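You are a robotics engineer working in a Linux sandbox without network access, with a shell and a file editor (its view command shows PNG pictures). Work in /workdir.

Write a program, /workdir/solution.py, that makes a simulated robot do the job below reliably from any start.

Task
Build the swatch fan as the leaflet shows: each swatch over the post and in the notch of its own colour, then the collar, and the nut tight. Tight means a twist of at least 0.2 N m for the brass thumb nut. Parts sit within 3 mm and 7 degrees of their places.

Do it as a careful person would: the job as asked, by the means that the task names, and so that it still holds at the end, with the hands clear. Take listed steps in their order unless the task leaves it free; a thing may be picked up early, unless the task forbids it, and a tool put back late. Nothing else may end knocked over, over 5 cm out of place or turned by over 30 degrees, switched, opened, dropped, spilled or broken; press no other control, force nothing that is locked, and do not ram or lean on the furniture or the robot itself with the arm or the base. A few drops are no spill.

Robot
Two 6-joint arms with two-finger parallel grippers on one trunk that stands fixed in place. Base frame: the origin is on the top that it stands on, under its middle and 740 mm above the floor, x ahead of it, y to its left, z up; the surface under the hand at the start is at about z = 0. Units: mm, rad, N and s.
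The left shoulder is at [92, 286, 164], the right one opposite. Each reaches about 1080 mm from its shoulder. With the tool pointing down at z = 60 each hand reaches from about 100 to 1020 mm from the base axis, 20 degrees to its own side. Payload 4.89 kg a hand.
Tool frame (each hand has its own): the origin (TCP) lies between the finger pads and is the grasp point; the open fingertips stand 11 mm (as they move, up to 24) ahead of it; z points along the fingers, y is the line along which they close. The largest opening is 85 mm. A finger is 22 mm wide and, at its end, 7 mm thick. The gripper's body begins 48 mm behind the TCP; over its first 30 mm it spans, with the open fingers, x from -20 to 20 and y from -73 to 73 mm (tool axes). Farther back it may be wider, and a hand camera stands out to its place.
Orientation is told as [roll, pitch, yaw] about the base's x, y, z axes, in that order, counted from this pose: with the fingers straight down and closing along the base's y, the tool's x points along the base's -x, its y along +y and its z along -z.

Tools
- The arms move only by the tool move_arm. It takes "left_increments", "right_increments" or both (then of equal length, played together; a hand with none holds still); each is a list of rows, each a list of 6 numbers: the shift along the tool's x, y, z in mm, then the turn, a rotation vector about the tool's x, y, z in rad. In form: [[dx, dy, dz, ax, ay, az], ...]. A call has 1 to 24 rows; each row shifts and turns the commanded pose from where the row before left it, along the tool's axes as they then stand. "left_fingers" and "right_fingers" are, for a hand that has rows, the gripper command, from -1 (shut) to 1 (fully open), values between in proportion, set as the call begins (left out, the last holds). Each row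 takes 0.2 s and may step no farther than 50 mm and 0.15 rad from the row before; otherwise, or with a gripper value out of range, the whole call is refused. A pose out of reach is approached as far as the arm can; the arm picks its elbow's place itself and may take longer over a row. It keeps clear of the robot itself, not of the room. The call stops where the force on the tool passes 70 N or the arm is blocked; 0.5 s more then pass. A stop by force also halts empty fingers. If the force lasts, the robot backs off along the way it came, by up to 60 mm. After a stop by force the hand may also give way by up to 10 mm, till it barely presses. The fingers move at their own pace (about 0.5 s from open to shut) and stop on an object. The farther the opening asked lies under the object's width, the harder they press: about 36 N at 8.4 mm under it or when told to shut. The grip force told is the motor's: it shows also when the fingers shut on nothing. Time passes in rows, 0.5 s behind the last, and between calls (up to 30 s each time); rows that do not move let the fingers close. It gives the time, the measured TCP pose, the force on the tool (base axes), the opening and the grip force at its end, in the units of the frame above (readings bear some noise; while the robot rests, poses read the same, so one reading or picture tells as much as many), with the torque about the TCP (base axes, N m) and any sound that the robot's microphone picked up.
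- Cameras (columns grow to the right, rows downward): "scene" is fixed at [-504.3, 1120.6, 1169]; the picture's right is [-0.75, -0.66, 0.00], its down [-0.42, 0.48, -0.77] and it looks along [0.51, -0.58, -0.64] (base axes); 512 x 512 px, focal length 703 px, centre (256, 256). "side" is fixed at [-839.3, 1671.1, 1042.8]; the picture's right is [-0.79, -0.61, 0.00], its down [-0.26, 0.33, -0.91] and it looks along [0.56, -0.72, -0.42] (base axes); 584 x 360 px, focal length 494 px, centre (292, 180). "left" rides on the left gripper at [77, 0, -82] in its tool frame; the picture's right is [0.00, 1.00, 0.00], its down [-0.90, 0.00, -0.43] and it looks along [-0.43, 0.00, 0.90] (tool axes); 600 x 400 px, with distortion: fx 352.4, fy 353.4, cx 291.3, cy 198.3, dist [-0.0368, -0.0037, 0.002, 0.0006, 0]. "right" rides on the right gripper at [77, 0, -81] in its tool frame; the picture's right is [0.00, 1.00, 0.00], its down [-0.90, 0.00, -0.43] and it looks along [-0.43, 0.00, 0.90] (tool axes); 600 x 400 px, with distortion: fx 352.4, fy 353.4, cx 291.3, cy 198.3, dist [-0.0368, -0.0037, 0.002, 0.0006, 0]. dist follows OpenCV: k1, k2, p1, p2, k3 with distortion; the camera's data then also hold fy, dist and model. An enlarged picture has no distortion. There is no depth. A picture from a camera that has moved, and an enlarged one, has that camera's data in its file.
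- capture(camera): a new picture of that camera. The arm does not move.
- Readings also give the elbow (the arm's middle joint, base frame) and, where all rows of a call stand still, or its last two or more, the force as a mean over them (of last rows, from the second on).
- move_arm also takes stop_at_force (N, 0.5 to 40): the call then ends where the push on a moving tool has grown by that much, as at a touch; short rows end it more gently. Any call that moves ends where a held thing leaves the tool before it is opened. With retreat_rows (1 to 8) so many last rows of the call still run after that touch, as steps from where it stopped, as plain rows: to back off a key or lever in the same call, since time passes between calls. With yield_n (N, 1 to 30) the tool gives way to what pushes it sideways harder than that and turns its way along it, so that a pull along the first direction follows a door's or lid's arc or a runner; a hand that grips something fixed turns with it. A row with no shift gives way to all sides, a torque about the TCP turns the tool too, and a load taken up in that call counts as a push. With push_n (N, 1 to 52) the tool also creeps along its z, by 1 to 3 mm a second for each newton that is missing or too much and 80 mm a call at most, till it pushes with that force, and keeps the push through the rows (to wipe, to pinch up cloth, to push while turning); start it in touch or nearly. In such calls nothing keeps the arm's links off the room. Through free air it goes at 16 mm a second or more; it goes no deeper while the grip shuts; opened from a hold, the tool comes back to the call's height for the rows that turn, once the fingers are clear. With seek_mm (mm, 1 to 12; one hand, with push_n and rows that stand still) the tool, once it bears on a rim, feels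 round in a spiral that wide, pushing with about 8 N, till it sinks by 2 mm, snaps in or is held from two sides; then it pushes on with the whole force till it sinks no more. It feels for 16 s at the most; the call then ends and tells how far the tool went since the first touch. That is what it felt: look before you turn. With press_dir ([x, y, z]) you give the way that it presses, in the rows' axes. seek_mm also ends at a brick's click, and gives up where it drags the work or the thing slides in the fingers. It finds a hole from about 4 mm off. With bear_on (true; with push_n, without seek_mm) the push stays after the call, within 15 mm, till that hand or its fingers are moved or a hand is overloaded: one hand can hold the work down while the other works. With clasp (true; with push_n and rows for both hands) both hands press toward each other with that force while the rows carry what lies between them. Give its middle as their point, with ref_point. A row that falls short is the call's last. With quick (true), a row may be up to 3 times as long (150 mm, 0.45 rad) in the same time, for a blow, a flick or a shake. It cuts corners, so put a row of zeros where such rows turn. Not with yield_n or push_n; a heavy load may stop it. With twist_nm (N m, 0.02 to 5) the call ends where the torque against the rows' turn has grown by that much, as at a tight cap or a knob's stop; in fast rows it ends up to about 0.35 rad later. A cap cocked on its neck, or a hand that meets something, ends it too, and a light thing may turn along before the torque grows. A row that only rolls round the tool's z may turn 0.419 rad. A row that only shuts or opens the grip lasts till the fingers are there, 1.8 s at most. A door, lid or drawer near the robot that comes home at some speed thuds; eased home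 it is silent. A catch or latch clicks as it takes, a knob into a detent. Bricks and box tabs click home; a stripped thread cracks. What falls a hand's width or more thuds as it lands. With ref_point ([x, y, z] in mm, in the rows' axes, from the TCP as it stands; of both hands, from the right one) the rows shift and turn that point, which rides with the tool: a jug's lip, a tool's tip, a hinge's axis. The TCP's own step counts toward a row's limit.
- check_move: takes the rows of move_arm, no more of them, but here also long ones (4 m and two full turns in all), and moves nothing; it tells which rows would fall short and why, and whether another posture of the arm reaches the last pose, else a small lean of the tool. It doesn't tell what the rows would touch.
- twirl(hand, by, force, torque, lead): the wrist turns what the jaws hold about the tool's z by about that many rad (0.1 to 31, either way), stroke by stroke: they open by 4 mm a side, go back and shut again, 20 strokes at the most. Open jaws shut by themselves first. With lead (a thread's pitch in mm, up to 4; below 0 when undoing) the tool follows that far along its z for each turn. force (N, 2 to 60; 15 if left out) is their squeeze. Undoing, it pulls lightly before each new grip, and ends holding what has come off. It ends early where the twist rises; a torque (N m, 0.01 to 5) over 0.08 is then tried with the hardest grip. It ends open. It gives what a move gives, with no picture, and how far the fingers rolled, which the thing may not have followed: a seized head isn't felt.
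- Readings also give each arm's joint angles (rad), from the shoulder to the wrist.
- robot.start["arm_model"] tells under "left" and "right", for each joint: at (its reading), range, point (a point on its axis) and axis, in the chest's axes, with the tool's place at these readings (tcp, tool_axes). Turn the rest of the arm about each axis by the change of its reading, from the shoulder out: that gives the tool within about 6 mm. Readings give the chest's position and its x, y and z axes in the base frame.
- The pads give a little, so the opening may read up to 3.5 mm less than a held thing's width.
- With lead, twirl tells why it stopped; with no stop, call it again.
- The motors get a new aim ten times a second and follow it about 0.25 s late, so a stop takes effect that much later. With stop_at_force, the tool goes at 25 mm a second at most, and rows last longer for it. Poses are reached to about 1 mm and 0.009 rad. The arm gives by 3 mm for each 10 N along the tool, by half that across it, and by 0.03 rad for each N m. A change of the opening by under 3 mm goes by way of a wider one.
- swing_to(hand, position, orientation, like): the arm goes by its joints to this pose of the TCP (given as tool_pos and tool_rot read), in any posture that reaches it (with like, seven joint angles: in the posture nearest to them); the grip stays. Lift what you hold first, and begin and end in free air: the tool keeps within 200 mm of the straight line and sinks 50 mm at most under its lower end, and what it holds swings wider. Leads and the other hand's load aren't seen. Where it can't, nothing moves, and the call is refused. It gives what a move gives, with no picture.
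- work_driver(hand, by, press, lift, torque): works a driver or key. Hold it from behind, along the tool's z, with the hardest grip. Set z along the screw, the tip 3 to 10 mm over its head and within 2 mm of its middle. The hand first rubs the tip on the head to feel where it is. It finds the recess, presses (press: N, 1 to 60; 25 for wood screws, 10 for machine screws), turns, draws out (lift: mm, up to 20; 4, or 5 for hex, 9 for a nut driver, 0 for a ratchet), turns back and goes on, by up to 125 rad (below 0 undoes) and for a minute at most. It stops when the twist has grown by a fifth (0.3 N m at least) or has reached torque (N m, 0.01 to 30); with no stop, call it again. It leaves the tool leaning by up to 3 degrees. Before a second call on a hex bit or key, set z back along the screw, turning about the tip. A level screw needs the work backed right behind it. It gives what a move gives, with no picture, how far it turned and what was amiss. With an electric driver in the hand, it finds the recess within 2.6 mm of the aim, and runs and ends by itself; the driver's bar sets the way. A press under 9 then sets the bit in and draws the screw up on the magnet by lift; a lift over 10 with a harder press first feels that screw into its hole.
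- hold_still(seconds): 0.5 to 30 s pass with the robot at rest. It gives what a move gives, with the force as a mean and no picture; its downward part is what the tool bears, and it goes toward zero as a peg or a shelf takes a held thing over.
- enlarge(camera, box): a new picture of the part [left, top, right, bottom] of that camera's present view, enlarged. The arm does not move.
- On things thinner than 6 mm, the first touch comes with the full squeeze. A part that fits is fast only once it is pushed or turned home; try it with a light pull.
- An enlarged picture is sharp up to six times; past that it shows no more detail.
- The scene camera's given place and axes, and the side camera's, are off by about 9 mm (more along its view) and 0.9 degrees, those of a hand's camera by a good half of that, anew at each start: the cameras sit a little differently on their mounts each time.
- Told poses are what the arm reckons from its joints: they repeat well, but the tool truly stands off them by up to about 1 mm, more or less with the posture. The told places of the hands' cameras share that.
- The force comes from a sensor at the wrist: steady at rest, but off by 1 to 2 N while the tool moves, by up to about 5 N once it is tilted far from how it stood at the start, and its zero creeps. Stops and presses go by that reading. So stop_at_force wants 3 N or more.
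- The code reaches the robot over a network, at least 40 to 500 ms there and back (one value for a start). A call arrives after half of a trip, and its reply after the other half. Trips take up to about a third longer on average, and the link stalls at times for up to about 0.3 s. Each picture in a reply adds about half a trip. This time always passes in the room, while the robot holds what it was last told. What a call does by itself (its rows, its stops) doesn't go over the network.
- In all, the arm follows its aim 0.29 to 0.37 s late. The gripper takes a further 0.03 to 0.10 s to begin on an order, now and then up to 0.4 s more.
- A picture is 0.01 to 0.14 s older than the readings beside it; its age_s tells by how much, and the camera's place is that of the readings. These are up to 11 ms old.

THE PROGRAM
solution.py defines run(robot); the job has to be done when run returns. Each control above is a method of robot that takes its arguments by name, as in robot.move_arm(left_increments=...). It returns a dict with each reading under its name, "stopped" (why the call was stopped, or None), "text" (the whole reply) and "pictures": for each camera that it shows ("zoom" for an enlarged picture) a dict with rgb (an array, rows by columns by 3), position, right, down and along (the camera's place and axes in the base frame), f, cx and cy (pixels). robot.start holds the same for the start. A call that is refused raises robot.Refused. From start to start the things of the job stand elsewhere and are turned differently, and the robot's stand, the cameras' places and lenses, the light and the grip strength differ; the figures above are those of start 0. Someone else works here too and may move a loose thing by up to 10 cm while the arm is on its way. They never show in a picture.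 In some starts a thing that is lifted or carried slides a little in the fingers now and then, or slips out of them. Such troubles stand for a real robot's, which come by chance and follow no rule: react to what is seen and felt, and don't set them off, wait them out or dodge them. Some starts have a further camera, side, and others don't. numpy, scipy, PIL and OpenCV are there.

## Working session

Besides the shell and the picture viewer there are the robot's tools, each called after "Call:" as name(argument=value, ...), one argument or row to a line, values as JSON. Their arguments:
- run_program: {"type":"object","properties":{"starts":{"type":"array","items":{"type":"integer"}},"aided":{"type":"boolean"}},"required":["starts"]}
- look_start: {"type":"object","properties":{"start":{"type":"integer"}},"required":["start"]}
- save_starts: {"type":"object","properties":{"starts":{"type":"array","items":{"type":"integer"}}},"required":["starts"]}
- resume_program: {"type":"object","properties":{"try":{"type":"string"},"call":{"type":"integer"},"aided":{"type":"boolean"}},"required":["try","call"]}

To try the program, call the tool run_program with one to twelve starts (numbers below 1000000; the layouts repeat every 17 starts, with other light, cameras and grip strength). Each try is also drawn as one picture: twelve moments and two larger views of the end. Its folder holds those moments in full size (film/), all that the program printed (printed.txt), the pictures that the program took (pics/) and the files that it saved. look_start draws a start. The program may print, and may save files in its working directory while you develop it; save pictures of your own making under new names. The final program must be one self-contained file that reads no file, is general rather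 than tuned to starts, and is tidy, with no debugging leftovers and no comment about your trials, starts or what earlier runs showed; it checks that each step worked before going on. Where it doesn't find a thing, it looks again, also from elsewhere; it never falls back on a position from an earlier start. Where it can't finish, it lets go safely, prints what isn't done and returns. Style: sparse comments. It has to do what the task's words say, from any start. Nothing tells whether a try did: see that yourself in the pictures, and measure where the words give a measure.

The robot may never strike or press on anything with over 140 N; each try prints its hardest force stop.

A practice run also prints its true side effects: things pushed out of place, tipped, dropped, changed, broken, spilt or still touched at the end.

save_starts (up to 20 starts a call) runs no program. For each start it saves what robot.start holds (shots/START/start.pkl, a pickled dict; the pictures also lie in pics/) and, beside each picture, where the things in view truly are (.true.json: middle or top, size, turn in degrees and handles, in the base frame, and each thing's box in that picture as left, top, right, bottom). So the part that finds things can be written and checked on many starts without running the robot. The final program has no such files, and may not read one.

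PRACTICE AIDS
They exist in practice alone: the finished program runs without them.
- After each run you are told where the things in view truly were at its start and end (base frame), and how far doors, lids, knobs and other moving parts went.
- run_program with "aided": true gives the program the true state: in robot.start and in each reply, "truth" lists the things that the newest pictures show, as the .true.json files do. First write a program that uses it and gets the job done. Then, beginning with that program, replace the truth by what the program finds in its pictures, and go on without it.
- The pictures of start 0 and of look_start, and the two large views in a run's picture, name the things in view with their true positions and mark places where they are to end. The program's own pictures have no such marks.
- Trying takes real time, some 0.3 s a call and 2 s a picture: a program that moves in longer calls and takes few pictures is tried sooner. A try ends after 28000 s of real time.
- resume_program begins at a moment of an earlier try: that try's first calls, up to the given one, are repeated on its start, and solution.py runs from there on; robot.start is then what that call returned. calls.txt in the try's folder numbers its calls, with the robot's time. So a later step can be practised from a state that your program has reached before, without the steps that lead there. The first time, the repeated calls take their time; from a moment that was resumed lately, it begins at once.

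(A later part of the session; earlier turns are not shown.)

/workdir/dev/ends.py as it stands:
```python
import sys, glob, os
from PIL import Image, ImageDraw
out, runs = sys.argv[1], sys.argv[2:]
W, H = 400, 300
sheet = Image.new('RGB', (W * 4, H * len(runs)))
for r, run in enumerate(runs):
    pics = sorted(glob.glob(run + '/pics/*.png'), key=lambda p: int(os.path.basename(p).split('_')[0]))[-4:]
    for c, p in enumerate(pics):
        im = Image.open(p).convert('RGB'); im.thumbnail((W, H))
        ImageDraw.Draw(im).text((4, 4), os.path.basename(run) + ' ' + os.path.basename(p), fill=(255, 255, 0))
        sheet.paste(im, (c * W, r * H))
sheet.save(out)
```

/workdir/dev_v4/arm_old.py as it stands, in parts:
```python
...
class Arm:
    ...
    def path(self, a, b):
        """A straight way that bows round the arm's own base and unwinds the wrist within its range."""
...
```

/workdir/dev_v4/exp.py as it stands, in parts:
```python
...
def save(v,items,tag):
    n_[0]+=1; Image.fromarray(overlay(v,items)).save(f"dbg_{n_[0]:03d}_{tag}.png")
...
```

Call:
run_program(
  starts=[90,93,95,97,98,106],
)

```text
start 90: the program ran to its end; ended at 1375 s after 551 calls; force stops 0; side effects: none; picture: runs/052_start90/film.png
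truly, at the start (base frame, mm): swatch stand middle [327.0, 49.0, 40.0], turned -6.0 degrees; red swatch middle [399.0, -220.0, 18.0], turned -90.0 degrees; orange swatch middle [399.0, 220.0, 18.0], turned -90.0 degrees; yellow swatch middle [399.0, -340.0, 18.0], turned -90.0 degrees; green swatch middle [399.0, 280.0, 18.0], turned -90.0 degrees; blue swatch middle [399.0, -280.0, 18.0], turned -90.0 degrees; purple swatch middle [399.0, 160.0, 18.0], turned -90.0 degrees; steel collar middle [458.0, 51.0, 10.0], turned 171.0 degrees; brass thumb nut middle [140.0, -57.0, 7.0], turned 131.0 degrees; grey work board middle [368.0, -30.0, 8.0], turned -90.0 degrees; swatch fan leaflet middle [635.0, 5.0, 133.0], turned -89.0 degrees
truly, at the end (base frame, mm): swatch stand middle [326.0, 48.0, 40.0], turned -9.0 degrees; red swatch middle [281.0, 58.0, 27.0], turned 41.0 degrees; orange swatch middle [298.0, 69.0, 32.0], turned 21.0 degrees; yellow swatch middle [319.0, 73.0, 37.0], turned 1.0 degrees; green swatch middle [339.0, 70.0, 42.0], turned -19.0 degrees; blue swatch middle [359.0, 59.0, 47.0], turned -39.0 degrees; purple swatch middle [373.0, 43.0, 52.0], turned -59.0 degrees; steel collar middle [320.0, 12.0, 58.0], turned 162.0 degrees; brass thumb nut middle [320.0, 12.0, 68.0], turned 117.0 degrees; folded purple t-shirt middle [272.0, 758.0, 29.0], turned -89.0 degrees; folded purple t-shirt middle [279.0, 761.0, 9.0], turned -91.0 degrees
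The fan is built, and the nut bore 0.27 N m.

start 93: the program ran to its end; ended at 994 s after 437 calls; force stops 0; side effects: none; picture: runs/052_start93/film.png
truly, at the start (base frame, mm): swatch stand middle [378.0, -18.0, 40.0], turned 180.0 degrees; red swatch middle [385.0, -266.0, 18.0], turned -92.0 degrees; orange swatch middle [401.0, 174.0, 18.0], turned -92.0 degrees; yellow swatch middle [381.0, -386.0, 18.0], turned -92.0 degrees; green swatch middle [403.0, 234.0, 18.0], turned -92.0 degrees; blue swatch middle [383.0, -326.0, 18.0], turned -92.0 degrees; purple swatch middle [398.0, 114.0, 18.0], turned -92.0 degrees; steel collar middle [482.0, 295.0, 10.0], turned 97.0 degrees; brass thumb nut middle [249.0, -132.0, 13.0], turned -165.0 degrees; grey work board middle [361.0, -75.0, 8.0], turned -92.0 degrees; swatch fan leaflet middle [643.0, -66.0, 133.0], turned -90.0 degrees
truly, at the end (base frame, mm): swatch stand middle [377.0, -17.0, 40.0], turned -180.0 degrees; red swatch middle [425.0, -19.0, 27.0], turned -130.0 degrees; orange swatch middle [408.0, -33.0, 32.0], turned -150.0 degrees; yellow swatch middle [388.0, -40.0, 37.0], turned -170.0 degrees; green swatch middle [367.0, -40.0, 42.0], turned 170.0 degrees; blue swatch middle [346.0, -33.0, 47.0], turned 150.0 degrees; purple swatch middle [330.0, -19.0, 52.0], turned 130.0 degrees; steel collar middle [377.0, 20.0, 58.0], turned 67.0 degrees; brass thumb nut middle [377.0, 20.0, 68.0], turned -168.0 degrees; folded purple t-shirt middle [272.0, 708.0, 29.0], turned -89.0 degrees; folded purple t-shirt middle [279.0, 711.0, 9.0], turned -91.0 degrees
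Trying again: the nut is no longer where it was.
The fan is built, and the nut bore 0.27 N m.

start 95: the program ran to its end; ended at 1106 s after 520 calls; force stops 0; side effects: none; picture: runs/052_start95/film.png
truly, at the start (base frame, mm): swatch stand middle [323.0, -2.0, 40.0], turned 31.0 degrees; red swatch middle [399.0, -170.0, 18.0], turned -90.0 degrees; orange swatch middle [399.0, 270.0, 18.0], turned -90.0 degrees; yellow swatch middle [399.0, -290.0, 18.0], turned -90.0 degrees; green swatch middle [399.0, 330.0, 18.0], turned -90.0 degrees; blue swatch middle [399.0, -230.0, 18.0], turned -90.0 degrees; purple swatch middle [399.0, 210.0, 18.0], turned -90.0 degrees; steel collar middle [154.0, 116.0, 4.0], turned 57.0 degrees; brass thumb nut middle [184.0, -264.0, 7.0], turned -50.0 degrees; grey work board middle [368.0, 20.0, 8.0], turned -90.0 degrees; swatch fan leaflet middle [640.0, -15.0, 133.0], turned -89.0 degrees
truly, at the end (base frame, mm): swatch stand middle [322.0, -3.0, 40.0], turned 30.0 degrees; red swatch middle [281.0, -24.0, 27.0], turned 80.0 degrees; orange swatch middle [287.0, -4.0, 32.0], turned 60.0 degrees; yellow swatch middle [302.0, 13.0, 37.0], turned 40.0 degrees; green swatch middle [320.0, 23.0, 42.0], turned 20.0 degrees; blue swatch middle [340.0, 27.0, 47.0], turned 0.0 degrees; purple swatch middle [362.0, 23.0, 52.0], turned -20.0 degrees; steel collar middle [340.0, -34.0, 58.0], turned 81.0 degrees; brass thumb nut middle [340.0, -34.0, 68.0], turned -71.0 degrees; folded purple t-shirt middle [272.0, 808.0, 29.0], turned -89.0 degrees; swatch fan leaflet middle [640.0, -15.0, 133.0], turned -89.0 degrees
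The fan is built, and the nut bore 0.28 N m.

start 97: the program ran to its end; ended at 1053 s after 445 calls; force stops 0; side effects: none; picture: runs/052_start97/film.png
truly, at the start (base frame, mm): swatch stand middle [297.0, 10.0, 40.0], turned 30.0 degrees; red swatch middle [337.0, -214.0, 18.0], turned -88.0 degrees; orange swatch middle [322.0, 226.0, 18.0], turned -88.0 degrees; yellow swatch middle [341.0, -334.0, 18.0], turned -88.0 degrees; green swatch middle [320.0, 286.0, 18.0], turned -88.0 degrees; blue swatch middle [339.0, -274.0, 18.0], turned -88.0 degrees; purple swatch middle [324.0, 166.0, 18.0], turned -88.0 degrees; steel collar middle [154.0, 181.0, 10.0], turned 140.0 degrees; brass thumb nut middle [393.0, -173.0, 13.0], turned -13.0 degrees; swatch fan leaflet middle [593.0, -76.0, 133.0], turned -91.0 degrees; grey work board middle [299.0, -25.0, 8.0], turned -88.0 degrees
truly, at the end (base frame, mm): swatch stand middle [296.0, 10.0, 40.0], turned 29.0 degrees; red swatch middle [254.0, -10.0, 27.0], turned 79.0 degrees; orange swatch middle [262.0, 9.0, 32.0], turned 59.0 degrees; yellow swatch middle [276.0, 26.0, 37.0], turned 39.0 degrees; green swatch middle [294.0, 36.0, 42.0], turned 19.0 degrees; blue swatch middle [316.0, 39.0, 47.0], turned -2.0 degrees; purple swatch middle [337.0, 35.0, 52.0], turned -22.0 degrees; steel collar middle [314.0, -22.0, 58.0], turned 137.0 degrees; brass thumb nut middle [314.0, -22.0, 68.0], turned -18.0 degrees; folded purple t-shirt middle [222.0, 758.0, 29.0], turned -89.0 degrees; folded purple t-shirt middle [229.0, 761.0, 9.0], turned -91.0 degrees
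The fan is built, and the nut bore 0.27 N m.

start 98: the program ran to its end; ended at 1289 s after 588 calls; force stops 0; side effects: none; picture: runs/052_start98/film.png
truly, at the start (base frame, mm): swatch stand middle [414.0, -83.0, 40.0], turned -69.0 degrees; red swatch middle [393.0, -278.0, 18.0], turned -92.0 degrees; orange swatch middle [405.0, 162.0, 18.0], turned -92.0 degrees; yellow swatch middle [390.0, -398.0, 18.0], turned -92.0 degrees; green swatch middle [406.0, 222.0, 18.0], turned -92.0 degrees; blue swatch middle [392.0, -338.0, 18.0], turned -92.0 degrees; purple swatch middle [403.0, 102.0, 18.0], turned -92.0 degrees; steel collar middle [237.0, -46.0, 10.0], turned -91.0 degrees; brass thumb nut middle [206.0, -251.0, 10.0], turned -68.0 degrees; grey work board middle [367.0, -87.0, 8.0], turned -92.0 degrees; swatch fan leaflet middle [643.0, -52.0, 133.0], turned -91.0 degrees
truly, at the end (base frame, mm): swatch stand middle [410.0, -85.0, 40.0], turned -70.0 degrees; red swatch middle [396.0, -40.0, 27.0], turned -20.0 degrees; orange swatch middle [415.0, -50.0, 32.0], turned -40.0 degrees; yellow swatch middle [429.0, -67.0, 37.0], turned -60.0 degrees; green swatch middle [436.0, -87.0, 42.0], turned -80.0 degrees; blue swatch middle [436.0, -108.0, 47.0], turned -100.0 degrees; purple swatch middle [428.0, -129.0, 52.0], turned -120.0 degrees; steel collar middle [376.0, -98.0, 58.0], turned -138.0 degrees; brass thumb nut middle [376.0, -98.0, 68.0], turned -90.0 degrees; folded purple t-shirt middle [272.0, 708.0, 29.0], turned -89.0 degrees; folded purple t-shirt middle [279.0, 711.0, 9.0], turned -91.0 degrees
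The fan is built, and the nut bore 0.24 N m.

start 106: the program ran to its end; ended at 1848 s after 941 calls; force stops 0; side effects: none; picture: runs/052_start106/film.png
truly, at the start (base frame, mm): swatch stand middle [306.0, -73.0, 40.0], turned -2.0 degrees; red swatch middle [402.0, -254.0, 18.0], turned -88.0 degrees; orange swatch middle [388.0, 186.0, 18.0], turned -88.0 degrees; yellow swatch middle [406.0, -374.0, 18.0], turned -88.0 degrees; green swatch middle [386.0, 246.0, 18.0], turned -88.0 degrees; blue swatch middle [404.0, -314.0, 18.0], turned -88.0 degrees; purple swatch middle [390.0, 126.0, 18.0], turned -88.0 degrees; steel collar middle [273.0, 188.0, 10.0], turned 148.0 degrees; brass thumb nut middle [205.0, 75.0, 10.0], turned 78.0 degrees; swatch fan leaflet middle [643.0, -66.0, 133.0], turned -90.0 degrees; grey work board middle [365.0, -65.0, 8.0], turned -88.0 degrees
truly, at the end (base frame, mm): swatch stand middle [308.0, -76.0, 40.0], turned -4.0 degrees; red swatch middle [261.0, -71.0, 27.0], turned 47.0 degrees; orange swatch middle [280.0, -58.0, 32.0], turned 26.0 degrees; yellow swatch middle [299.0, -52.0, 37.0], turned 6.0 degrees; green swatch middle [321.0, -54.0, 42.0], turned -14.0 degrees; blue swatch middle [340.0, -62.0, 47.0], turned -34.0 degrees; purple swatch middle [356.0, -77.0, 52.0], turned -54.0 degrees; steel collar middle [306.0, -113.0, 58.0], turned 113.0 degrees; brass thumb nut middle [306.0, -113.0, 68.0], turned -29.0 degrees; folded purple t-shirt middle [272.0, 708.0, 29.0], turned -89.0 degrees
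Trying again: the red swatch slipped out of the fingers.
Trying again: the nut is no longer where it was.
Trying again: the nut is no longer where it was.
Trying again: the nut is no longer where it was.
The fan is built, and the nut bore 0.24 N m.
```

```bash
cd /workdir && python3 dev/ends.py ends052.png runs/052_start90 runs/052_start93 runs/052_start95 runs/052_start97 runs/052_start98 runs/052_start106 && sed -n 1040,1638p solution.py
```

```text
    def sits(self, off):
        hub, stem = carry(off, [(0, 0, 0), (77, 0, 0)])
        return not self.overturned and max(norm(hub[:2]), abs(stem[1])) < 4 and max(abs(hub[2]), abs(stem[2])) < 2.5


class Washer(Part):
    """The collar or the nut: round, with a hole through its middle."""

    seat_yaws, one_view, deepest, sure = list(np.arange(12) * math.pi / 6), 1, -5, 0.52
    lying, on_rim = [np.zeros(3), *ring(0.65, 0, 8)], list(ring(math.pi / 2, 0, 16))

    def __init__(self, name, model, height):
        super().__init__(name, model, ring(13, height / 2, 4))
        self.height, self.pivot = height, self.pinches[0]

    def resembles(self, views, T):
        """The hubs look much like it, but it cannot be where they are."""
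        return views[0].cover.room(carry(T, np.vstack([ring(7, z, 6) for z in (3, 4, 5)]))) > -0.7

    def width(self, grip):
        return self.diameter

    def hold(self, T):
        quarters = round(tilt_of(T[:3, 2]) / (math.pi / 2) - 0.1)
        side = about_z(math.atan2(T[2, 1], T[2, 0]) * (quarters == 1)) @ turn([0, quarters * math.pi / 2, 0])
        return side, (0.0, math.pi) if quarters == 1 else self.seat_yaws, self.diameter, self.depths[quarters]

    def stances(self, leans, place, z):
        return [frame(turn(lean), place) @ frame(pos=[0, 0, -z]) for lean in leans]

    def brass(self, views, T):
        """In a glare brass looks white, so the view that shows the most of it counts."""
        return max(view.tint(view.pixels(carry(T, ring(8, self.height))), TINTS.index("brass")).mean() for view in views)

    def spot(self, views, allowed, taken, anyhow=True):
        found = []
        for view in views:
            for place in holes(view, BOARD + self.height):
                known = [view.on_level(view.pixels(p), place[2]) for p in taken + self.ruled_out]
                if allowed(place) and all(norm(p - place) > 16 for p in known):
                    for T, score in slide(view, self.model, self.stances(self.lying, place, self.height), 2):
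                        found.append((T, score + self.shine * self.brass(views, T)))
        T, score = best(found)
        return T if score > 0.28 else None

    def guesses(self, views):
        middle, found = frame(pos=carry(self.T, self.pivot)), []
        for view in views:
            for leans, keep in ((self.lying, 5), (self.on_rim, 3)):
                poses = [T for at in depths(view, middle, 48) for T in self.stances(leans, at[:3, 3], self.pivot[2])]
                found += [P for P, _ in slide(view, self.model, poses, 14, keep)]
        return found

    def sits(self, off):
        return norm(off[:2, 3]) < 4 and self.levels[0] < off[2, 3] < self.levels[1] and tilt_of(off[:3, 2]) < 0.14


class Collar(Washer):
    diameter, depths, pinches = 22.0, (2.5, 8.0), [(0, 0, 4)]
    spread = np.array([4, 4, 4, 0.08, 0.08, 1e-4])
    seat, levels, shine = frame(pos=[0, 0, BOSS + 6 * HUB]), (-3.5, 2.2), -0.6

    def __init__(self):
        super().__init__("collar", washer_model(8, 160), 8.0)


class Nut(Washer):
    diameter, depths, pinches = 25.0, (5.5, 8.0, 3.0), [(0, 0, 8.5)]
    spread = np.array([4, 4, 4, 0.08, 0.08, 0.3])
    yaws = list(np.radians([0, 5, 10, 15, -10, -5]))
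    seat, levels, shine = frame(pos=[0, 0, 62]), (-9.5, 4.0), 0.3

    def __init__(self):
        super().__init__("nut", nut_model(), 13.0)

    def which_way_up(self, views, T, quality, refine):
        return best([(T, quality), refine(nudged(T, self.pivot, spin=(math.pi, 0, 0)))])


TIGHT, SNUG = 0.2, 0.12


class Job:
    def __init__(self, robot):
        self.arms = [Arm(robot, side) for side in ("left", "right")]
        self.stand, self.collar, self.nut = Stand(), Collar(), Nut()
        self.swatches = [Swatch(k) for k in range(len(COLOURS))]
        self.loose = self.swatches + [self.collar, self.nut]
        self.homes, self.board, self.span = [], Model(), (-500.0, 500.0)
        self.active = self.arms[1]

    def known(self, *without):
        return [t for t in [self.stand] + self.loose if t.T is not None and t not in without]

    def scene(self, *without):
        scene = Model()
        for thing in self.known(*without):
            if not any(arm.load is thing for arm in self.arms):
                scene.add(thing.model, thing.T, 0)
        return scene

    def bound(self):
        """Keeps the arms to where the stand and the swatches have been found."""
        self.homes = [shifted(s.T, (RAIL - s.T[2, 3]) * UP) for s in self.swatches if s.T is not None]
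        self.board = board_model(self.homes) if self.homes else Model()
        y = np.vstack([thing.points() for thing in self.known(self.collar, self.nut)])[:, 1]
        self.span = y.min(), y.max()
        for arm, spare in zip(self.arms, (500, 230)):
            arm.room = max(ROOM, np.max(arm.out * (y - arm.base[1])) + spare)
            if self.homes:
                arm.front = np.median([carry(T, self.swatches[0].outline)[:, 0].max() for T in self.homes]) + 50

    def within(self, p):
        return (p[..., 0] < self.active.front) & (p[..., 1] > self.span[0] - 200) & (p[..., 1] < self.span[1] + 200)

    def use(self, arm, anew=False):
        self.arms[arm is self.arms[0]].park(anew)
        self.active, arm.crowded = arm, False

    def by_handiness(self, y):
        return sorted(self.arms, key=lambda arm: -arm.out * y - 100 * (arm is self.active) - 2000 * bool(arm.load))

    def draw_back(self):
        for arm in sorted(self.arms, key=lambda arm: arm.out * arm.pose[1, 3]):
            x, y, z = arm.pose[:3, 3]
            arm.play([frame(arm.pose[:3, :3], [at, y, min(z, CEILING)]) for at in (x, 360)])
            arm.park()

    def look_over(self, y, across=False):
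        """Two wide views of the work top at this y."""
        views = []
        for x, z, pitch in ((350, 290, 0.0), (280, 270, 0.44)):
            for arm in sorted(self.arms, key=lambda arm: -arm.out * y):
                yaws = [0.0, math.pi / 2 * arm.out * (pitch == 0)][::-1 if across else 1]
                poses = [frame(tool_rot(yaw, pitch), [x + d, y, z]) for d in (0, 50, 100) for yaw in yaws]
                poses = list(filter(arm.reaches, poses))
                if poses:
                    self.use(arm)
                    if arm.reach_any(poses):
                        arm.ready()
                        views.append(arm.look())
                        break
        return views

    def explore(self):
        """Looks over the work top, going on outward as far as the stand and the swatches lie."""
        views, visited, stations = [], [], [-200, 200]
        while stations:
            visited += stations
            views += [view for y in stations for view in self.look_over(y)]
            for thing in [self.stand] + self.swatches:
                thing.T = thing.spot(views, lambda p: p[..., 0] < 900, [], anyhow=False)
            if self.known():
                self.bound()
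            missing = len(self.known()) <= len(self.swatches)
            stations = [y for y in self.span if missing and all(abs(y - done) > 100 for done in visited)]
        if not self.homes:
            raise Setback("no swatches are to be seen")
        self.find(self.nut, views)
        self.find(self.collar, views)

    def survey(self, across):
        low, high = self.span
        stations = [(low + high) / 2, low + 50, high - 50] if across else [low + 130, high - 130]
        return [view for y in stations for view in self.look_over(y, across)]

    def find(self, thing, views):
        """Notes where these wide views show the thing; a washer noted at the same place was mistaken for it."""
        T = thing.spot(views, self.within, self.hubs())
        if T is not None:
            for other in self.known(self.stand, *self.swatches):
                if isinstance(thing, Washer) and norm((other.T - T)[:2, 3]) < 16:
                    other.T = None
            thing.T = T

    def hubs(self):
        return [carry(swatch.T, (0, 0, HUB)) for swatch in self.known(self.stand, self.collar, self.nut)]

    def face(self, thing, unlike=None, only=None):
        """Brings a hand's camera to bear on this thing; returns that arm, if any."""
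        cover = self.scene(thing).add(MAST) if thing is not self.stand else Model().add(MAST)
        for arm in self.arms:
            cover.add(Model().block(ring(70, -160, 8), ring(70, 70, 8)), frame(pos=arm.base))
        for arm in [only] if only else self.by_handiness(thing.points()[:, 1].mean()):
            poses = arm.viewpoints(thing.points(), cover, unlike)
            if poses:
                self.use(arm)
                if arm.reach_any(poses):
                    arm.ready()
                    return arm
        return None

    def inspect(self, thing, unlike=None):
        """Measures the pose of a thing from two sides; returns the views, and whether it is there."""
        arm, scene, last = self.face(thing, unlike) or self.face(thing), self.scene(thing), thing.T
        if not arm:
            return [None], False
        views = [arm.look(thing.points(), 25)]
        T, quality = thing.match(views, scene)
        if quality < thing.sure:
            middle = thing.points().mean(0)
            rough = thing.spot([arm.look()], lambda p: self.within(p) & (norm((p - middle)[..., :2], axis=-1) < 170),
                               self.hubs())
            if rough is not None:
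                thing.T = rough
                views = [arm.look(thing.points(), 25)]
                T, quality = thing.match(views, scene)
        if quality > 0.7 * thing.sure:
            thing.T = T
            if arm := self.face(thing, views[0]):
                views.append(arm.look(thing.points(), 25))
                T, quality = thing.match(views, scene)
        thing.T = last
        if len(views) < 2 or quality < thing.sure:
            return views, False
        if thing is self.stand:
            for part in self.known(thing):
                if self.at_post(part):
                    part.T = T @ inv(last) @ part.T
        thing.T = T
        if thing is not self.stand and self.at_post(thing):
            among = [view.among(self.scene(self.stand)) for view in views]
            S, quality = fit(among, self.stand.model, self.stand.T, [2, 2, 2, 0.002, 0.002, 0.02], pivot=(0, 0, 30))
            self.stand.T = S if quality > self.stand.sure else self.stand.T
        return views, views[-1].frames(thing.points()).all()

    def align(self, arm):
        views = []
        while len(views) < 2 and self.face(self.stand, views[0] if views else None, arm):
            views.append(arm.look(self.stand.points(), 25).among(self.scene(self.stand)))
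        if len(views) == 2:
            arm.align(views, self.stand)

    def at_post(self, part):
        return norm(carry(inv(self.stand.T), part.T[:3, 3])[:2]) < 12

    def seated(self, part):
        return part.sits(inv(self.stand.T @ part.seat) @ part.T)

    def locate(self, thing):
        views, wide, thing.ruled_out = [None], [], []
        for attempt in range(2 * (thing.T is None), 6):
            if attempt >= 2:
                wide = wide if attempt % 2 else self.survey(attempt > 2)
                self.find(thing, wide)
            if thing.T is not None:
                views, there = self.inspect(thing, views[0])
                if there:
                    return views
                thing.ruled_out += [thing.points().mean(0)] * (attempt > 0)
        raise Setback(f"the {thing.name} is nowhere to be seen")

    def way_in(self, part, held, yaw):
        """The tool's poses beside the post, over it and at the seat, for a part held so."""
        seat = self.stand.T @ part.seat @ frame(about_z(yaw))
        over = seat @ frame(pos=[0, 0, POST + 8 - part.seat[2, 3]]) @ inv(held)
        hub = held[0, 3]
        aside = [hub - 40, -24, 0] if hub < -10 else [-max(24, 40 - hub), 0, 0]
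        shift = over[:3, :3] @ aside
        return [shifted(over, shift - seat[:3, 2] * (seat[:3, 2] @ shift)), over, seat @ inv(held)]

    def way_over(self, held, spot):
        """The tool's poses that hang a swatch from its nail, stand it on its hub and draw it down the other way up."""
        angles, length = np.linspace(0.33, 1.37, 9), NAIL[0] + 11
        hung = frame(turn([0, angles[0] - math.pi / 2, 0]) @ turn([math.pi, 0, 0])) @ frame(pos=-NAIL) @ inv(held)
        lean = tilt_of(-hung[:3, 2]) - 0.3
        path = [frame(turn([0, -lean * ramp(a, 0.6, angles[-1]), 0]),
                      [NAIL[0] - 1.5 * length * (0.98 - math.sin(a)), 0, BOARD - spot[2, 3] + length * math.cos(a)])
                for a in angles]
        return [spot @ T @ hung for T in [shifted(path[0], 8 * UP)] + path]

    def ways(self, arm, part, held):
        """The ways on for a part held so that this arm's joints allow: round on the post, over onto its back, to the post."""
        if self.seated(part):
            way = [part.T @ frame(about_z(angle)) @ inv(held) for angle in 0.9 * np.array([0, 1, 2, 3, 1, -1, -2, -3])]
            if all(map(arm.reaches, way)):
                yield way
        elif part.overturned and part.width(inv(held)) == NAIL_WIDTH:
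            scene = self.scene(part)
            for spot in self.spots(part, behind=45):
                way = self.way_over(held, spot)
                if all(map(arm.reaches, way)) and all(self.clearance(scene, T, NAIL_WIDTH + 8, 0) > 0 for T in way):
                    yield way
        elif not part.overturned and tilt_of(-held[:3, 2]) < 0.3:
            ways = [self.way_in(part, held, yaw) for yaw in part.seat_yaws]
            yield from (way for way in sorted(ways, key=lambda way: abs(arm.twist(way[0]))) if all(map(arm.reaches, way)))

    def way(self, arm, part, held, spare=0):
        return next((way for way in self.ways(arm, part, held) if arm.can(arm.route(way[0]) + way[1:], spare)), None)

    def clearance(self, scene, tool, width, floor):
        swept = [carry(tool, hand_points(width) - [0, 0, back]) for back in range(2, 20, 3)]
        return min(scene.room(np.vstack(swept)) - 1, self.board.room(swept[0]), swept[0][:, 2].min() - floor)

    def choices(self, part, T, *leans):
        """The grips on a part that lies at T, each with how awkward, how cramped and how ill-tried it is."""
        scene, floor = self.scene(part), min(BOARD, carry(T, part.model.edges[:, :3])[:, 2].min())
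        return [(grip, cost + 5 * max(0, -self.clearance(scene, T @ grip, part.width(grip) + 12, floor))
                 + 3 * sum(alike(T @ grip, bad) for bad in part.bad_grips)) for grip, cost in part.grips(T, *leans)]

    def leads_on(self, arm, part, T, grip):
        return arm.reaches(T @ grip) and any(self.ways(arm, part, inv(grip)))

    def plan(self, part, *leans):
        """An arm and a grip for this part: one that leads on if there is any, else one to lay it down elsewhere."""
        choices = self.choices(part, part.T, *leans)
        least = min(cost for _, cost in choices)
        rounds = [(True, 1.4, 25), (True, 1.4, 0), (True, 8, 0), (False, least + 3, 0), (False, least + 30, 0)]
        for direct, worst, spare in rounds[part not in self.swatches:]:
            for arm in self.by_handiness((part.T[1, 3] + self.stand.T[1, 3]) / 2):
                usable = [(cost + 0.3 * abs(arm.twist(part.T @ grip)) + 2 * (grip[0, 0] > 0 and part in self.swatches), grip)
                          for grip, cost in choices if cost < worst and arm.reaches(part.T @ grip)
                          and (self.leads_on(arm, part, part.T, grip) if direct else part.width(grip) != NAIL_WIDTH)]
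                usable = [grip for _, grip in sorted(usable, key=lambda u: u[0])[:14]]
                for anew in (False, True, True):
                    if not usable or anew and not arm.crowded:
                        break
                    self.use(arm, anew)
                    for grip in usable:
                        if (arm.can(arm.route(self.hover(part, grip)) + [part.T @ grip])
                                and (not direct or self.way(arm, part, inv(grip), spare))):
                            return arm, grip
        raise Setback(f"no hand gets at the {part.name}")

    def hover(self, part, grip, back=30.0):
        return part.T @ grip @ frame(pos=[0, 0, -back])

    def approach(self, part, *leans):
        """Brings an open hand round this part, after a last look from just above it."""
        arm, grip = self.plan(part, *leans)
        part.bad_grips.append(part.T @ grip)
        arm.fingers(part.width(grip) + 12)
        arm.travel(self.hover(part, grip))
        marks = part.points() if part.overturned else carry(part.T, [(0, 0, 0), 1.7 * grip[:3, 3] * [1, 1, 0]])
        view = arm.look(marks, 20).among(self.scene(part))
        arm.trust(0.7)
        T, quality = part.near([view], part.T, np.minimum(part.spread, [4, 4, 2, 0.01, 0.01, 1]), 10)
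        if quality < part.sure:
            raise Setback(f"the {part.name} is no longer where it was")
        part.T = T
        arm.move([self.hover(part, grip, 8)], step=12)
        if not arm.play([part.T @ grip], step=1.5, stop_at_force=4):
            if (arm.pose - part.T @ grip)[2, 3] > 2.2:
                raise Setback(f"the fingers met something beside the {part.name}")
            arm.move([arm.aim @ frame(pos=[0, 0, -0.7])])
        return arm

    def pick(self, part):
        arm = self.approach(part)
        held = inv(arm.pose) @ part.T
        width = part.width(inv(held))
        arm.fingers(0)
        if abs(arm.width - width) > 3:
            arm.fingers(width + 12)
            raise Setback(f"the fingers did not get hold of the {part.name}")
        part.bad_grips.pop()
        arm.load, arm.held, arm.grasp = part, held, width
        arm.rise(self.stand.T[:3, 2])

    def sight(self, arm, part):
        """Measures, from beside the post, how the part sits in the fingers and just where the post stands."""
        stand = self.stand
        marks = np.vstack([(arm.pose @ arm.held)[:3, 3], carry(stand.T, [(0, 0, POST), part.seat[:3, 3]])])
        views = [arm.look(at_load=True), arm.look(marks, 16, at_load=True)]
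        arm.trust(0.5)
        spread = np.minimum(part.spread, [3, 1, 2, 0.03, 0.08, 0.03])
        pads = (0, 0, tip_ahead(arm.grasp) - 3)
        starts = [nudged(arm.pose, pads, spin=(0, a, 0)) @ arm.held for a in (0, 0.1, -0.1, 0.25, -0.25)]
        T, quality = part.near(views, starts[0], spread)
        if quality < 0.7:
            T, quality = best([(T, quality)] + [part.near(views, P, spread, 8) for P in starts])
        if quality < 0.4:
            raise Setback(f"the {part.name} is not to be made out in the fingers")
        arm.held = inv(arm.pose) @ T
        views = [view.among(Model().add(part.model, T, 0)) for view in views]
        S, quality = stand.near(views, stand.T, [2, 2, 1, 0.001, 0.001, 0.02])
        tipped, better = fit(views, stand.model, S, [2, 2, 2, 0.03, 0.03, 0.02], pivot=stand.pivot)
        S, quality = best([(S, quality), (tipped, better - 0.1)])
        top, sharp = fit(views[1:], stand.top, S, [1, 1, 0.01, 1e-4, 1e-4, 1e-4], (0.6, 0.4, 0.3, 0.3))
        if max(quality, sharp) < 0.35:
            raise Setback("the post is no longer where it was")
        stand.T = top if sharp > 0.35 else S

    def thread(self, arm, part, yaw):
        """Lowers the held part over the post to its seat; it wiggles where that catches, and feels round on the tip."""
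        seat, tip = self.stand.T @ part.seat @ frame(about_z(yaw)), POST - part.seat[2, 3]
        aside, caught, catches, way = np.zeros(2), math.inf, 0, 0.0

        def at(z, x=0.0, y=0.0, spin=0.0):
            return seat @ frame(about_z(spin), [*(aside + [x, y]), z]) @ inv(arm.held)

        arm.move([at(tip + 4)], step=15)
        while catches < 6:
            free = arm.play([at(-2)], step=0.5, stop_at_force=4)
            x, y, z = (inv(seat) @ arm.pose @ arm.held)[:3, 3]
            if free or z < (min(4.5, tip - 4) if catches > 1 else 1.6):
                return seat
            if z < caught - 2.5:
                caught, catches, way = z, 0, math.atan2(aside[1] - y, aside[0] - x)
            if catches and z > tip - 4:
                lifted = at(z + 2)
                aside = 1.5 * np.array([(1, 0), (-1, 0), (0, 1), (0, -1), (0, 0)][catches - 1])
                arm.move([lifted, at(z + 2)], step=1)
            else:
                sweep = np.array([1.8 * math.cos(way), 1.8 * math.sin(way), 0.012 * (-1) ** catches])
                arm.move([at(z - 1.2, *k * sweep) for k in (0, 1, -1, 0)], step=0.5, swing=0.005)
            catches, way = catches + 1, way + 2.0
        raise Setback(f"the {part.name} does not go down the post")

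    def let_go(self, arm, T):
        part, arm.load = arm.load, None
        part.T = T
        arm.fingers(arm.grasp + 8)
        arm.rise(self.stand.T[:3, 2])

    def lower(self, arm, below):
        arm.play([below], step=1.0, stop_at_force=3)
        self.let_go(arm, arm.pose @ arm.held)

    def spots(self, part, behind=0):
        """Free places to lay this part down, on the rails or in their row, the handiest first."""
        middle, scene, found = np.mean(self.homes, 0)[:, 3], self.scene(part), []
        swatch = part in self.swatches
        body = np.linspace(part.outline[0] - [behind, 0, 0], part.outline[len(part.outline) // 2], 16)
        for home in self.homes:
            for d in (0, 80, 130, 180):
                place = home @ frame(pos=[43, d * np.sign((inv(home) @ middle)[1]), 0 if swatch and not d else BOARD - RAIL])
                for yaw in (0, math.pi)[:1 + swatch]:
                    T = place @ frame(about_z(yaw)) @ frame(pos=[-43 * swatch, 0, 0])
                    if scene.room(carry(T, body)) > 32 and self.board.room(carry(T, body + 6 * UP * swatch)) > 0:
                        found.append((2 * d + 100 * yaw + 500 * part.laid_at(T) + abs(T[1, 3] - self.stand.T[1, 3]), T))
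        return [T for _, T in sorted(found, key=lambda f: f[0])]

    def rests(self, arm, spot, most):
        """Tool poses that put the load on this spot, as nearly upright as a lean of the tool by most allows."""
        part, poses = arm.load, []
        for yaw in part.seat_yaws:
            T = spot @ frame(about_z(yaw))
            lean = lean_of(-(T @ inv(arm.held))[:3, 2])
            T = frame(turn(-lean * ramp(most, norm(lean) + 1e-9, 0)) @ T[:3, :3], T[:3, 3])
            tool = T @ inv(arm.held)
            lowest = carry(T, part.model.edges[:, :3])[:, 2].min(), carry(tool, hand_points(arm.grasp))[:, 2].min()
            lifts = spot[2, 3] - lowest[0], BOARD - lowest[1]
            if lifts[1] < lifts[0] + 12:
                poses.append(shifted(tool, max(lifts) * UP))
        return sorted(poses, key=lambda T: abs(arm.twist(T)))

    def set_down(self, arm):
        part, scene = arm.load, self.scene()
        part.bad_spots.append(part.T)

        @cache
        def promising(i):
            return not part.laid_at(spots[i]) and any(
                cost < 8 and self.leads_on(other, part, spots[i], grip)
                for grip, cost in self.choices(part, spots[i], [0.0]) for other in self.arms)

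        spots = self.spots(part)
        for most, choosy in ((0.85, True), (0.85, False), (0.65, False), (0.4, False)):
            for i, spot in enumerate(spots):
                for tool in filter(arm.reaches, self.rests(arm, spot, most)):
                    above, below = shifted(tool, 8 * UP), shifted(tool, (-6 - spot[2, 3]) * UP)
                    if (self.clearance(scene, tool, arm.grasp + 8, 0) > 0 and (not choosy or promising(i))
                            and arm.can(arm.route(above) + [below])):
                        arm.travel(above)
                        return self.lower(arm, below)
        raise Setback(f"there is no place to lay the {part.name} down")

    def turn_over(self, arm, way):
        arm.travel(way[0])
        arm.play(way[1:], step=6, swing=0.05, stop_at_force=20)
        nail = carry(arm.pose @ arm.held, NAIL)
        along = way[-1][:3, 3] - way[0][:3, 3]
        self.let_go(arm, frame(about_z(math.atan2(along[1], along[0])), np.r_[nail[:2], RAIL]) @ frame(pos=[-NAIL[0], 0, 0]))

    def deliver(self, arm, part):
        """Takes the held part to its seat, or else turns it over or lays it down for a better grip; tells which."""
        way = self.way(arm, part, arm.held)
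        if way and part.overturned:
            self.turn_over(arm, way)
            return False
        if way:
            yaw = yaw_of((inv(self.stand.T @ part.seat) @ way[-1] @ arm.held)[:3, :3])
            arm.travel(way[0])
            self.sight(arm, part)
            if tilt_of(-arm.held[:3, 2]) < 0.35 and arm.can(self.way_in(part, arm.held, yaw)[1:]):
                self.let_go(arm, self.thread(arm, part, yaw))
                return True
        else:
            self.set_down(arm)
        return False

    def recover(self):
        self.active.rise(self.stand.T[:3, 2])
        self.locate(self.stand)

    def mount(self, part):
        placed, shaken, setbacks = False, False, 0
        for _ in range(24):
            try:
                if shaken:
                    self.recover()
                    shaken = False
                arm = next((arm for arm in self.arms if arm.load), None)
                if arm:
                    self.use(arm)
                    placed = self.deliver(arm, part) if setbacks < 3 else self.set_down(arm)
                    continue
                self.locate(part)
                if self.seated(part):
                    return
                if placed:
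                    raise Setback(f"the {part.name} does not sit in its place")
                self.pick(part)
                setbacks = 0
            except Setback as setback:
                print(f"Trying again: {setback}.")
                placed, shaken, setbacks = False, True, setbacks + 1
        raise Setback(f"the {part.name} could not be put in its place")

    def at_nut(self):
        nut, stand = self.nut, self.stand.T
        nut.T = frame(stand[:3, :3] @ about_z(yaw_of(stand[:3, :3].T @ nut.T[:3, :3])), nut.T[:3, 3])
        arm = self.approach(nut, [0.0])
        nut.bad_grips.pop()
        return arm

    def screw(self):
        """Runs the nut down the post till the twist rises, then tightens it by feel; returns the twist that it bore."""
        snug, borne, least = False, 0.0, TIGHT + 0.05
        for _ in range(10):
            arm = self.at_nut()
            held = inv(arm.pose) @ self.nut.T
            if snug:
                least = max(least - 0.01, TIGHT + 0.02)
                borne = arm.wrench(least, TIGHT + 0.07)
                snug = borne > SNUG
            else:
                snug = arm.twirl(15, SNUG)
            self.nut.T = arm.pose @ held
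            arm.rise(self.stand.T[:3, 2])
            if borne > least:
                break
        return borne

    def tighten(self):
        for _ in range(4):
            self.mount(self.nut)
            try:
                borne = self.screw()
                self.locate(self.nut)
                gap = carry(inv(self.stand.T @ self.collar.seat), self.nut.T[:3, 3])[2] - self.collar.height
                if borne > TIGHT + 0.01 and gap < 2:
                    return borne
                raise Setback(f"the nut bears {borne:.2f} N m and stands {gap:.1f} mm over the collar")
            except Setback as setback:
                print(f"Trying again: {setback}.")
                self.recover()
        raise Setback("the nut could not be made tight")

    def review(self):
        views = self.locate(self.stand)
        for swatch in self.swatches:
            if not swatch.resembles(views, self.stand.T @ swatch.seat):
                raise Setback(f"the {swatch.name} is not seen in its notch")

    def build(self):
        self.draw_back()
        self.explore()
        self.locate(self.stand)
        for arm in sorted(self.arms, key=lambda arm: arm is not self.active):
            self.align(arm)
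        for part in self.swatches + [self.collar]:
            self.mount(part)
            self.loose.remove(part)
            self.stand.take(part)
        borne = self.tighten()
        self.loose.remove(self.nut)
        self.review()
        return borne

    def stand_down(self):
        for arm in sorted(self.arms, key=lambda arm: arm is not self.active):
            for step in (lambda: arm.rise(UP), lambda: arm.load and self.set_down(arm),
                         lambda: arm.load and self.lower(arm, shifted(arm.aim, -arm.aim[2, 3] * UP)), arm.park):
                try:
                    step()
                except Setback as setback:
                    print(f"While clearing the hands: {setback}.")


def run(robot):
    job = Job(robot)
    try:
        print(f"The fan is built, and the nut bore {job.build():.2f} N m.")
    except Setback as setback:
        print(f"Not finished: {setback}. Not done: {', '.join(part.name for part in job.loose) or 'the last check'}.")
    finally:
        job.stand_down()
```

View /workdir/ends052.png

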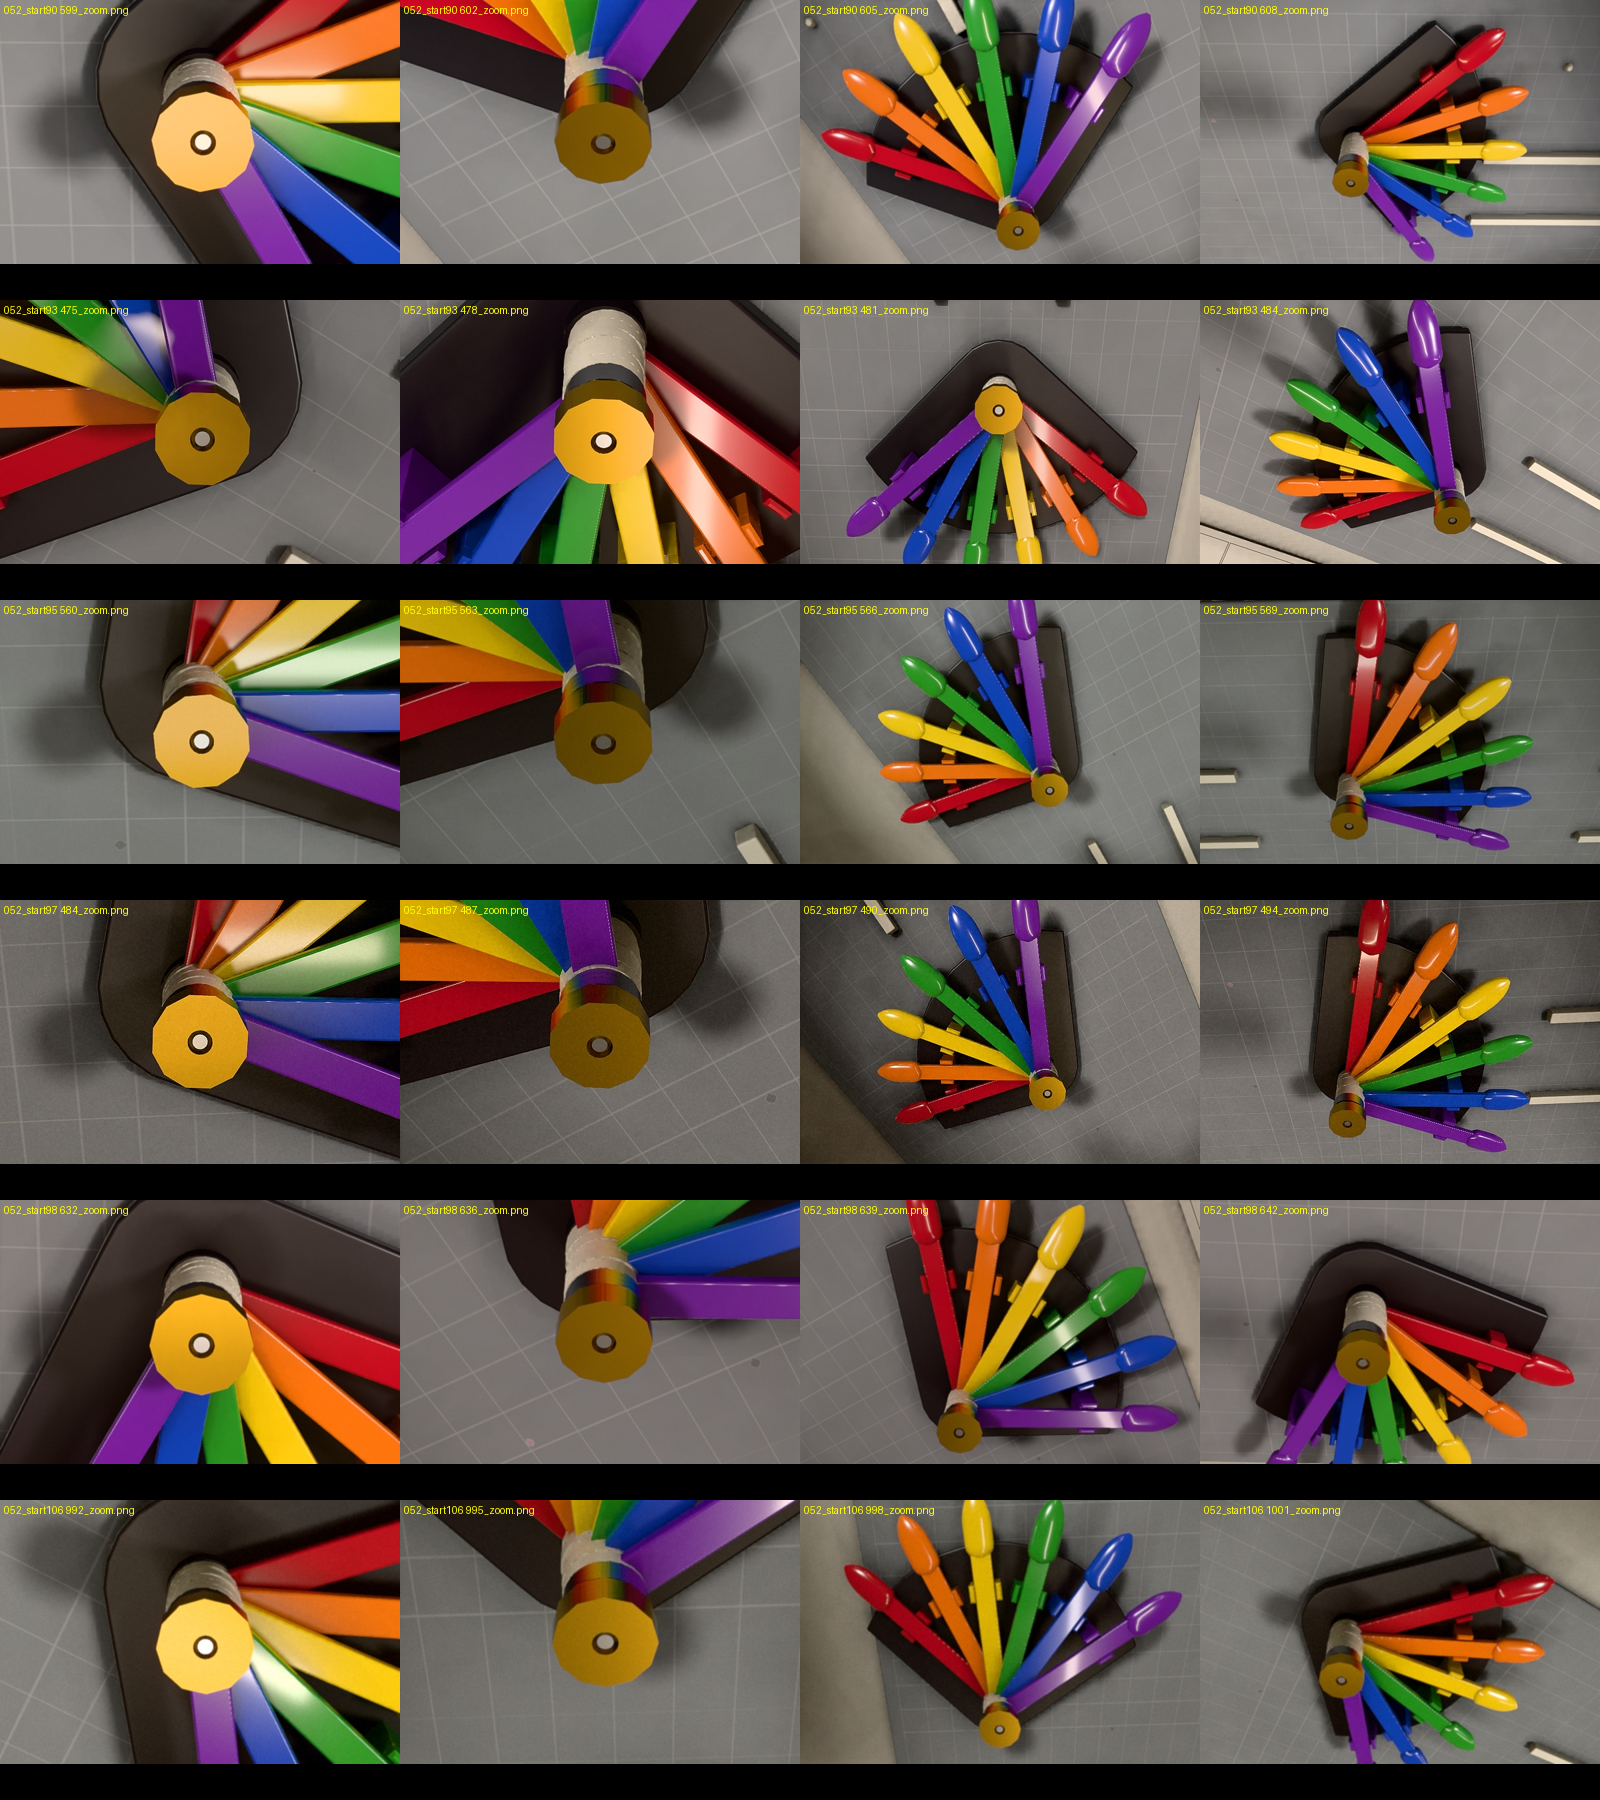

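```bash
cd /workdir && cat > dev/strip.py <<'EOF'
import sys, glob, os
from PIL import Image, ImageDraw
out, run, lo, hi = sys.argv[1], sys.argv[2], int(sys.argv[3]), int(sys.argv[4])
num = lambda p: int(os.path.basename(p).split('_')[0])
pics = [p for p in sorted(glob.glob(run + '/pics/*.png'), key=num) if lo <= num(p) <= hi]
W, H, C = 230, 156, 8
sheet = Image.new('RGB', (W * C, H * ((len(pics) + C - 1) // C)))
for i, p in enumerate(pics):
    im = Image.open(p).convert('RGB'); im.thumbnail((W, H))
    ImageDraw.Draw(im).text((4, 4), os.path.basename(p), fill=(255, 255, 0))
    sheet.paste(im, (i % C * W, i // C * H))
sheet.save(out); print(len(pics))
EOF
ls runs/052_start106/pics/*.png | wc -l; grep -n twirl runs/052_start106/calls.txt; python3 dev/strip.py s106.png runs/052_start106 480 1010
```

```text
112
388:388 899.3 s twirl
398:398 965.5 s twirl
408:408 1017.5 s twirl
577:577 1282.4 s twirl
688:688 1460.6 s twirl
876:876 1751.1 s twirl
27
```

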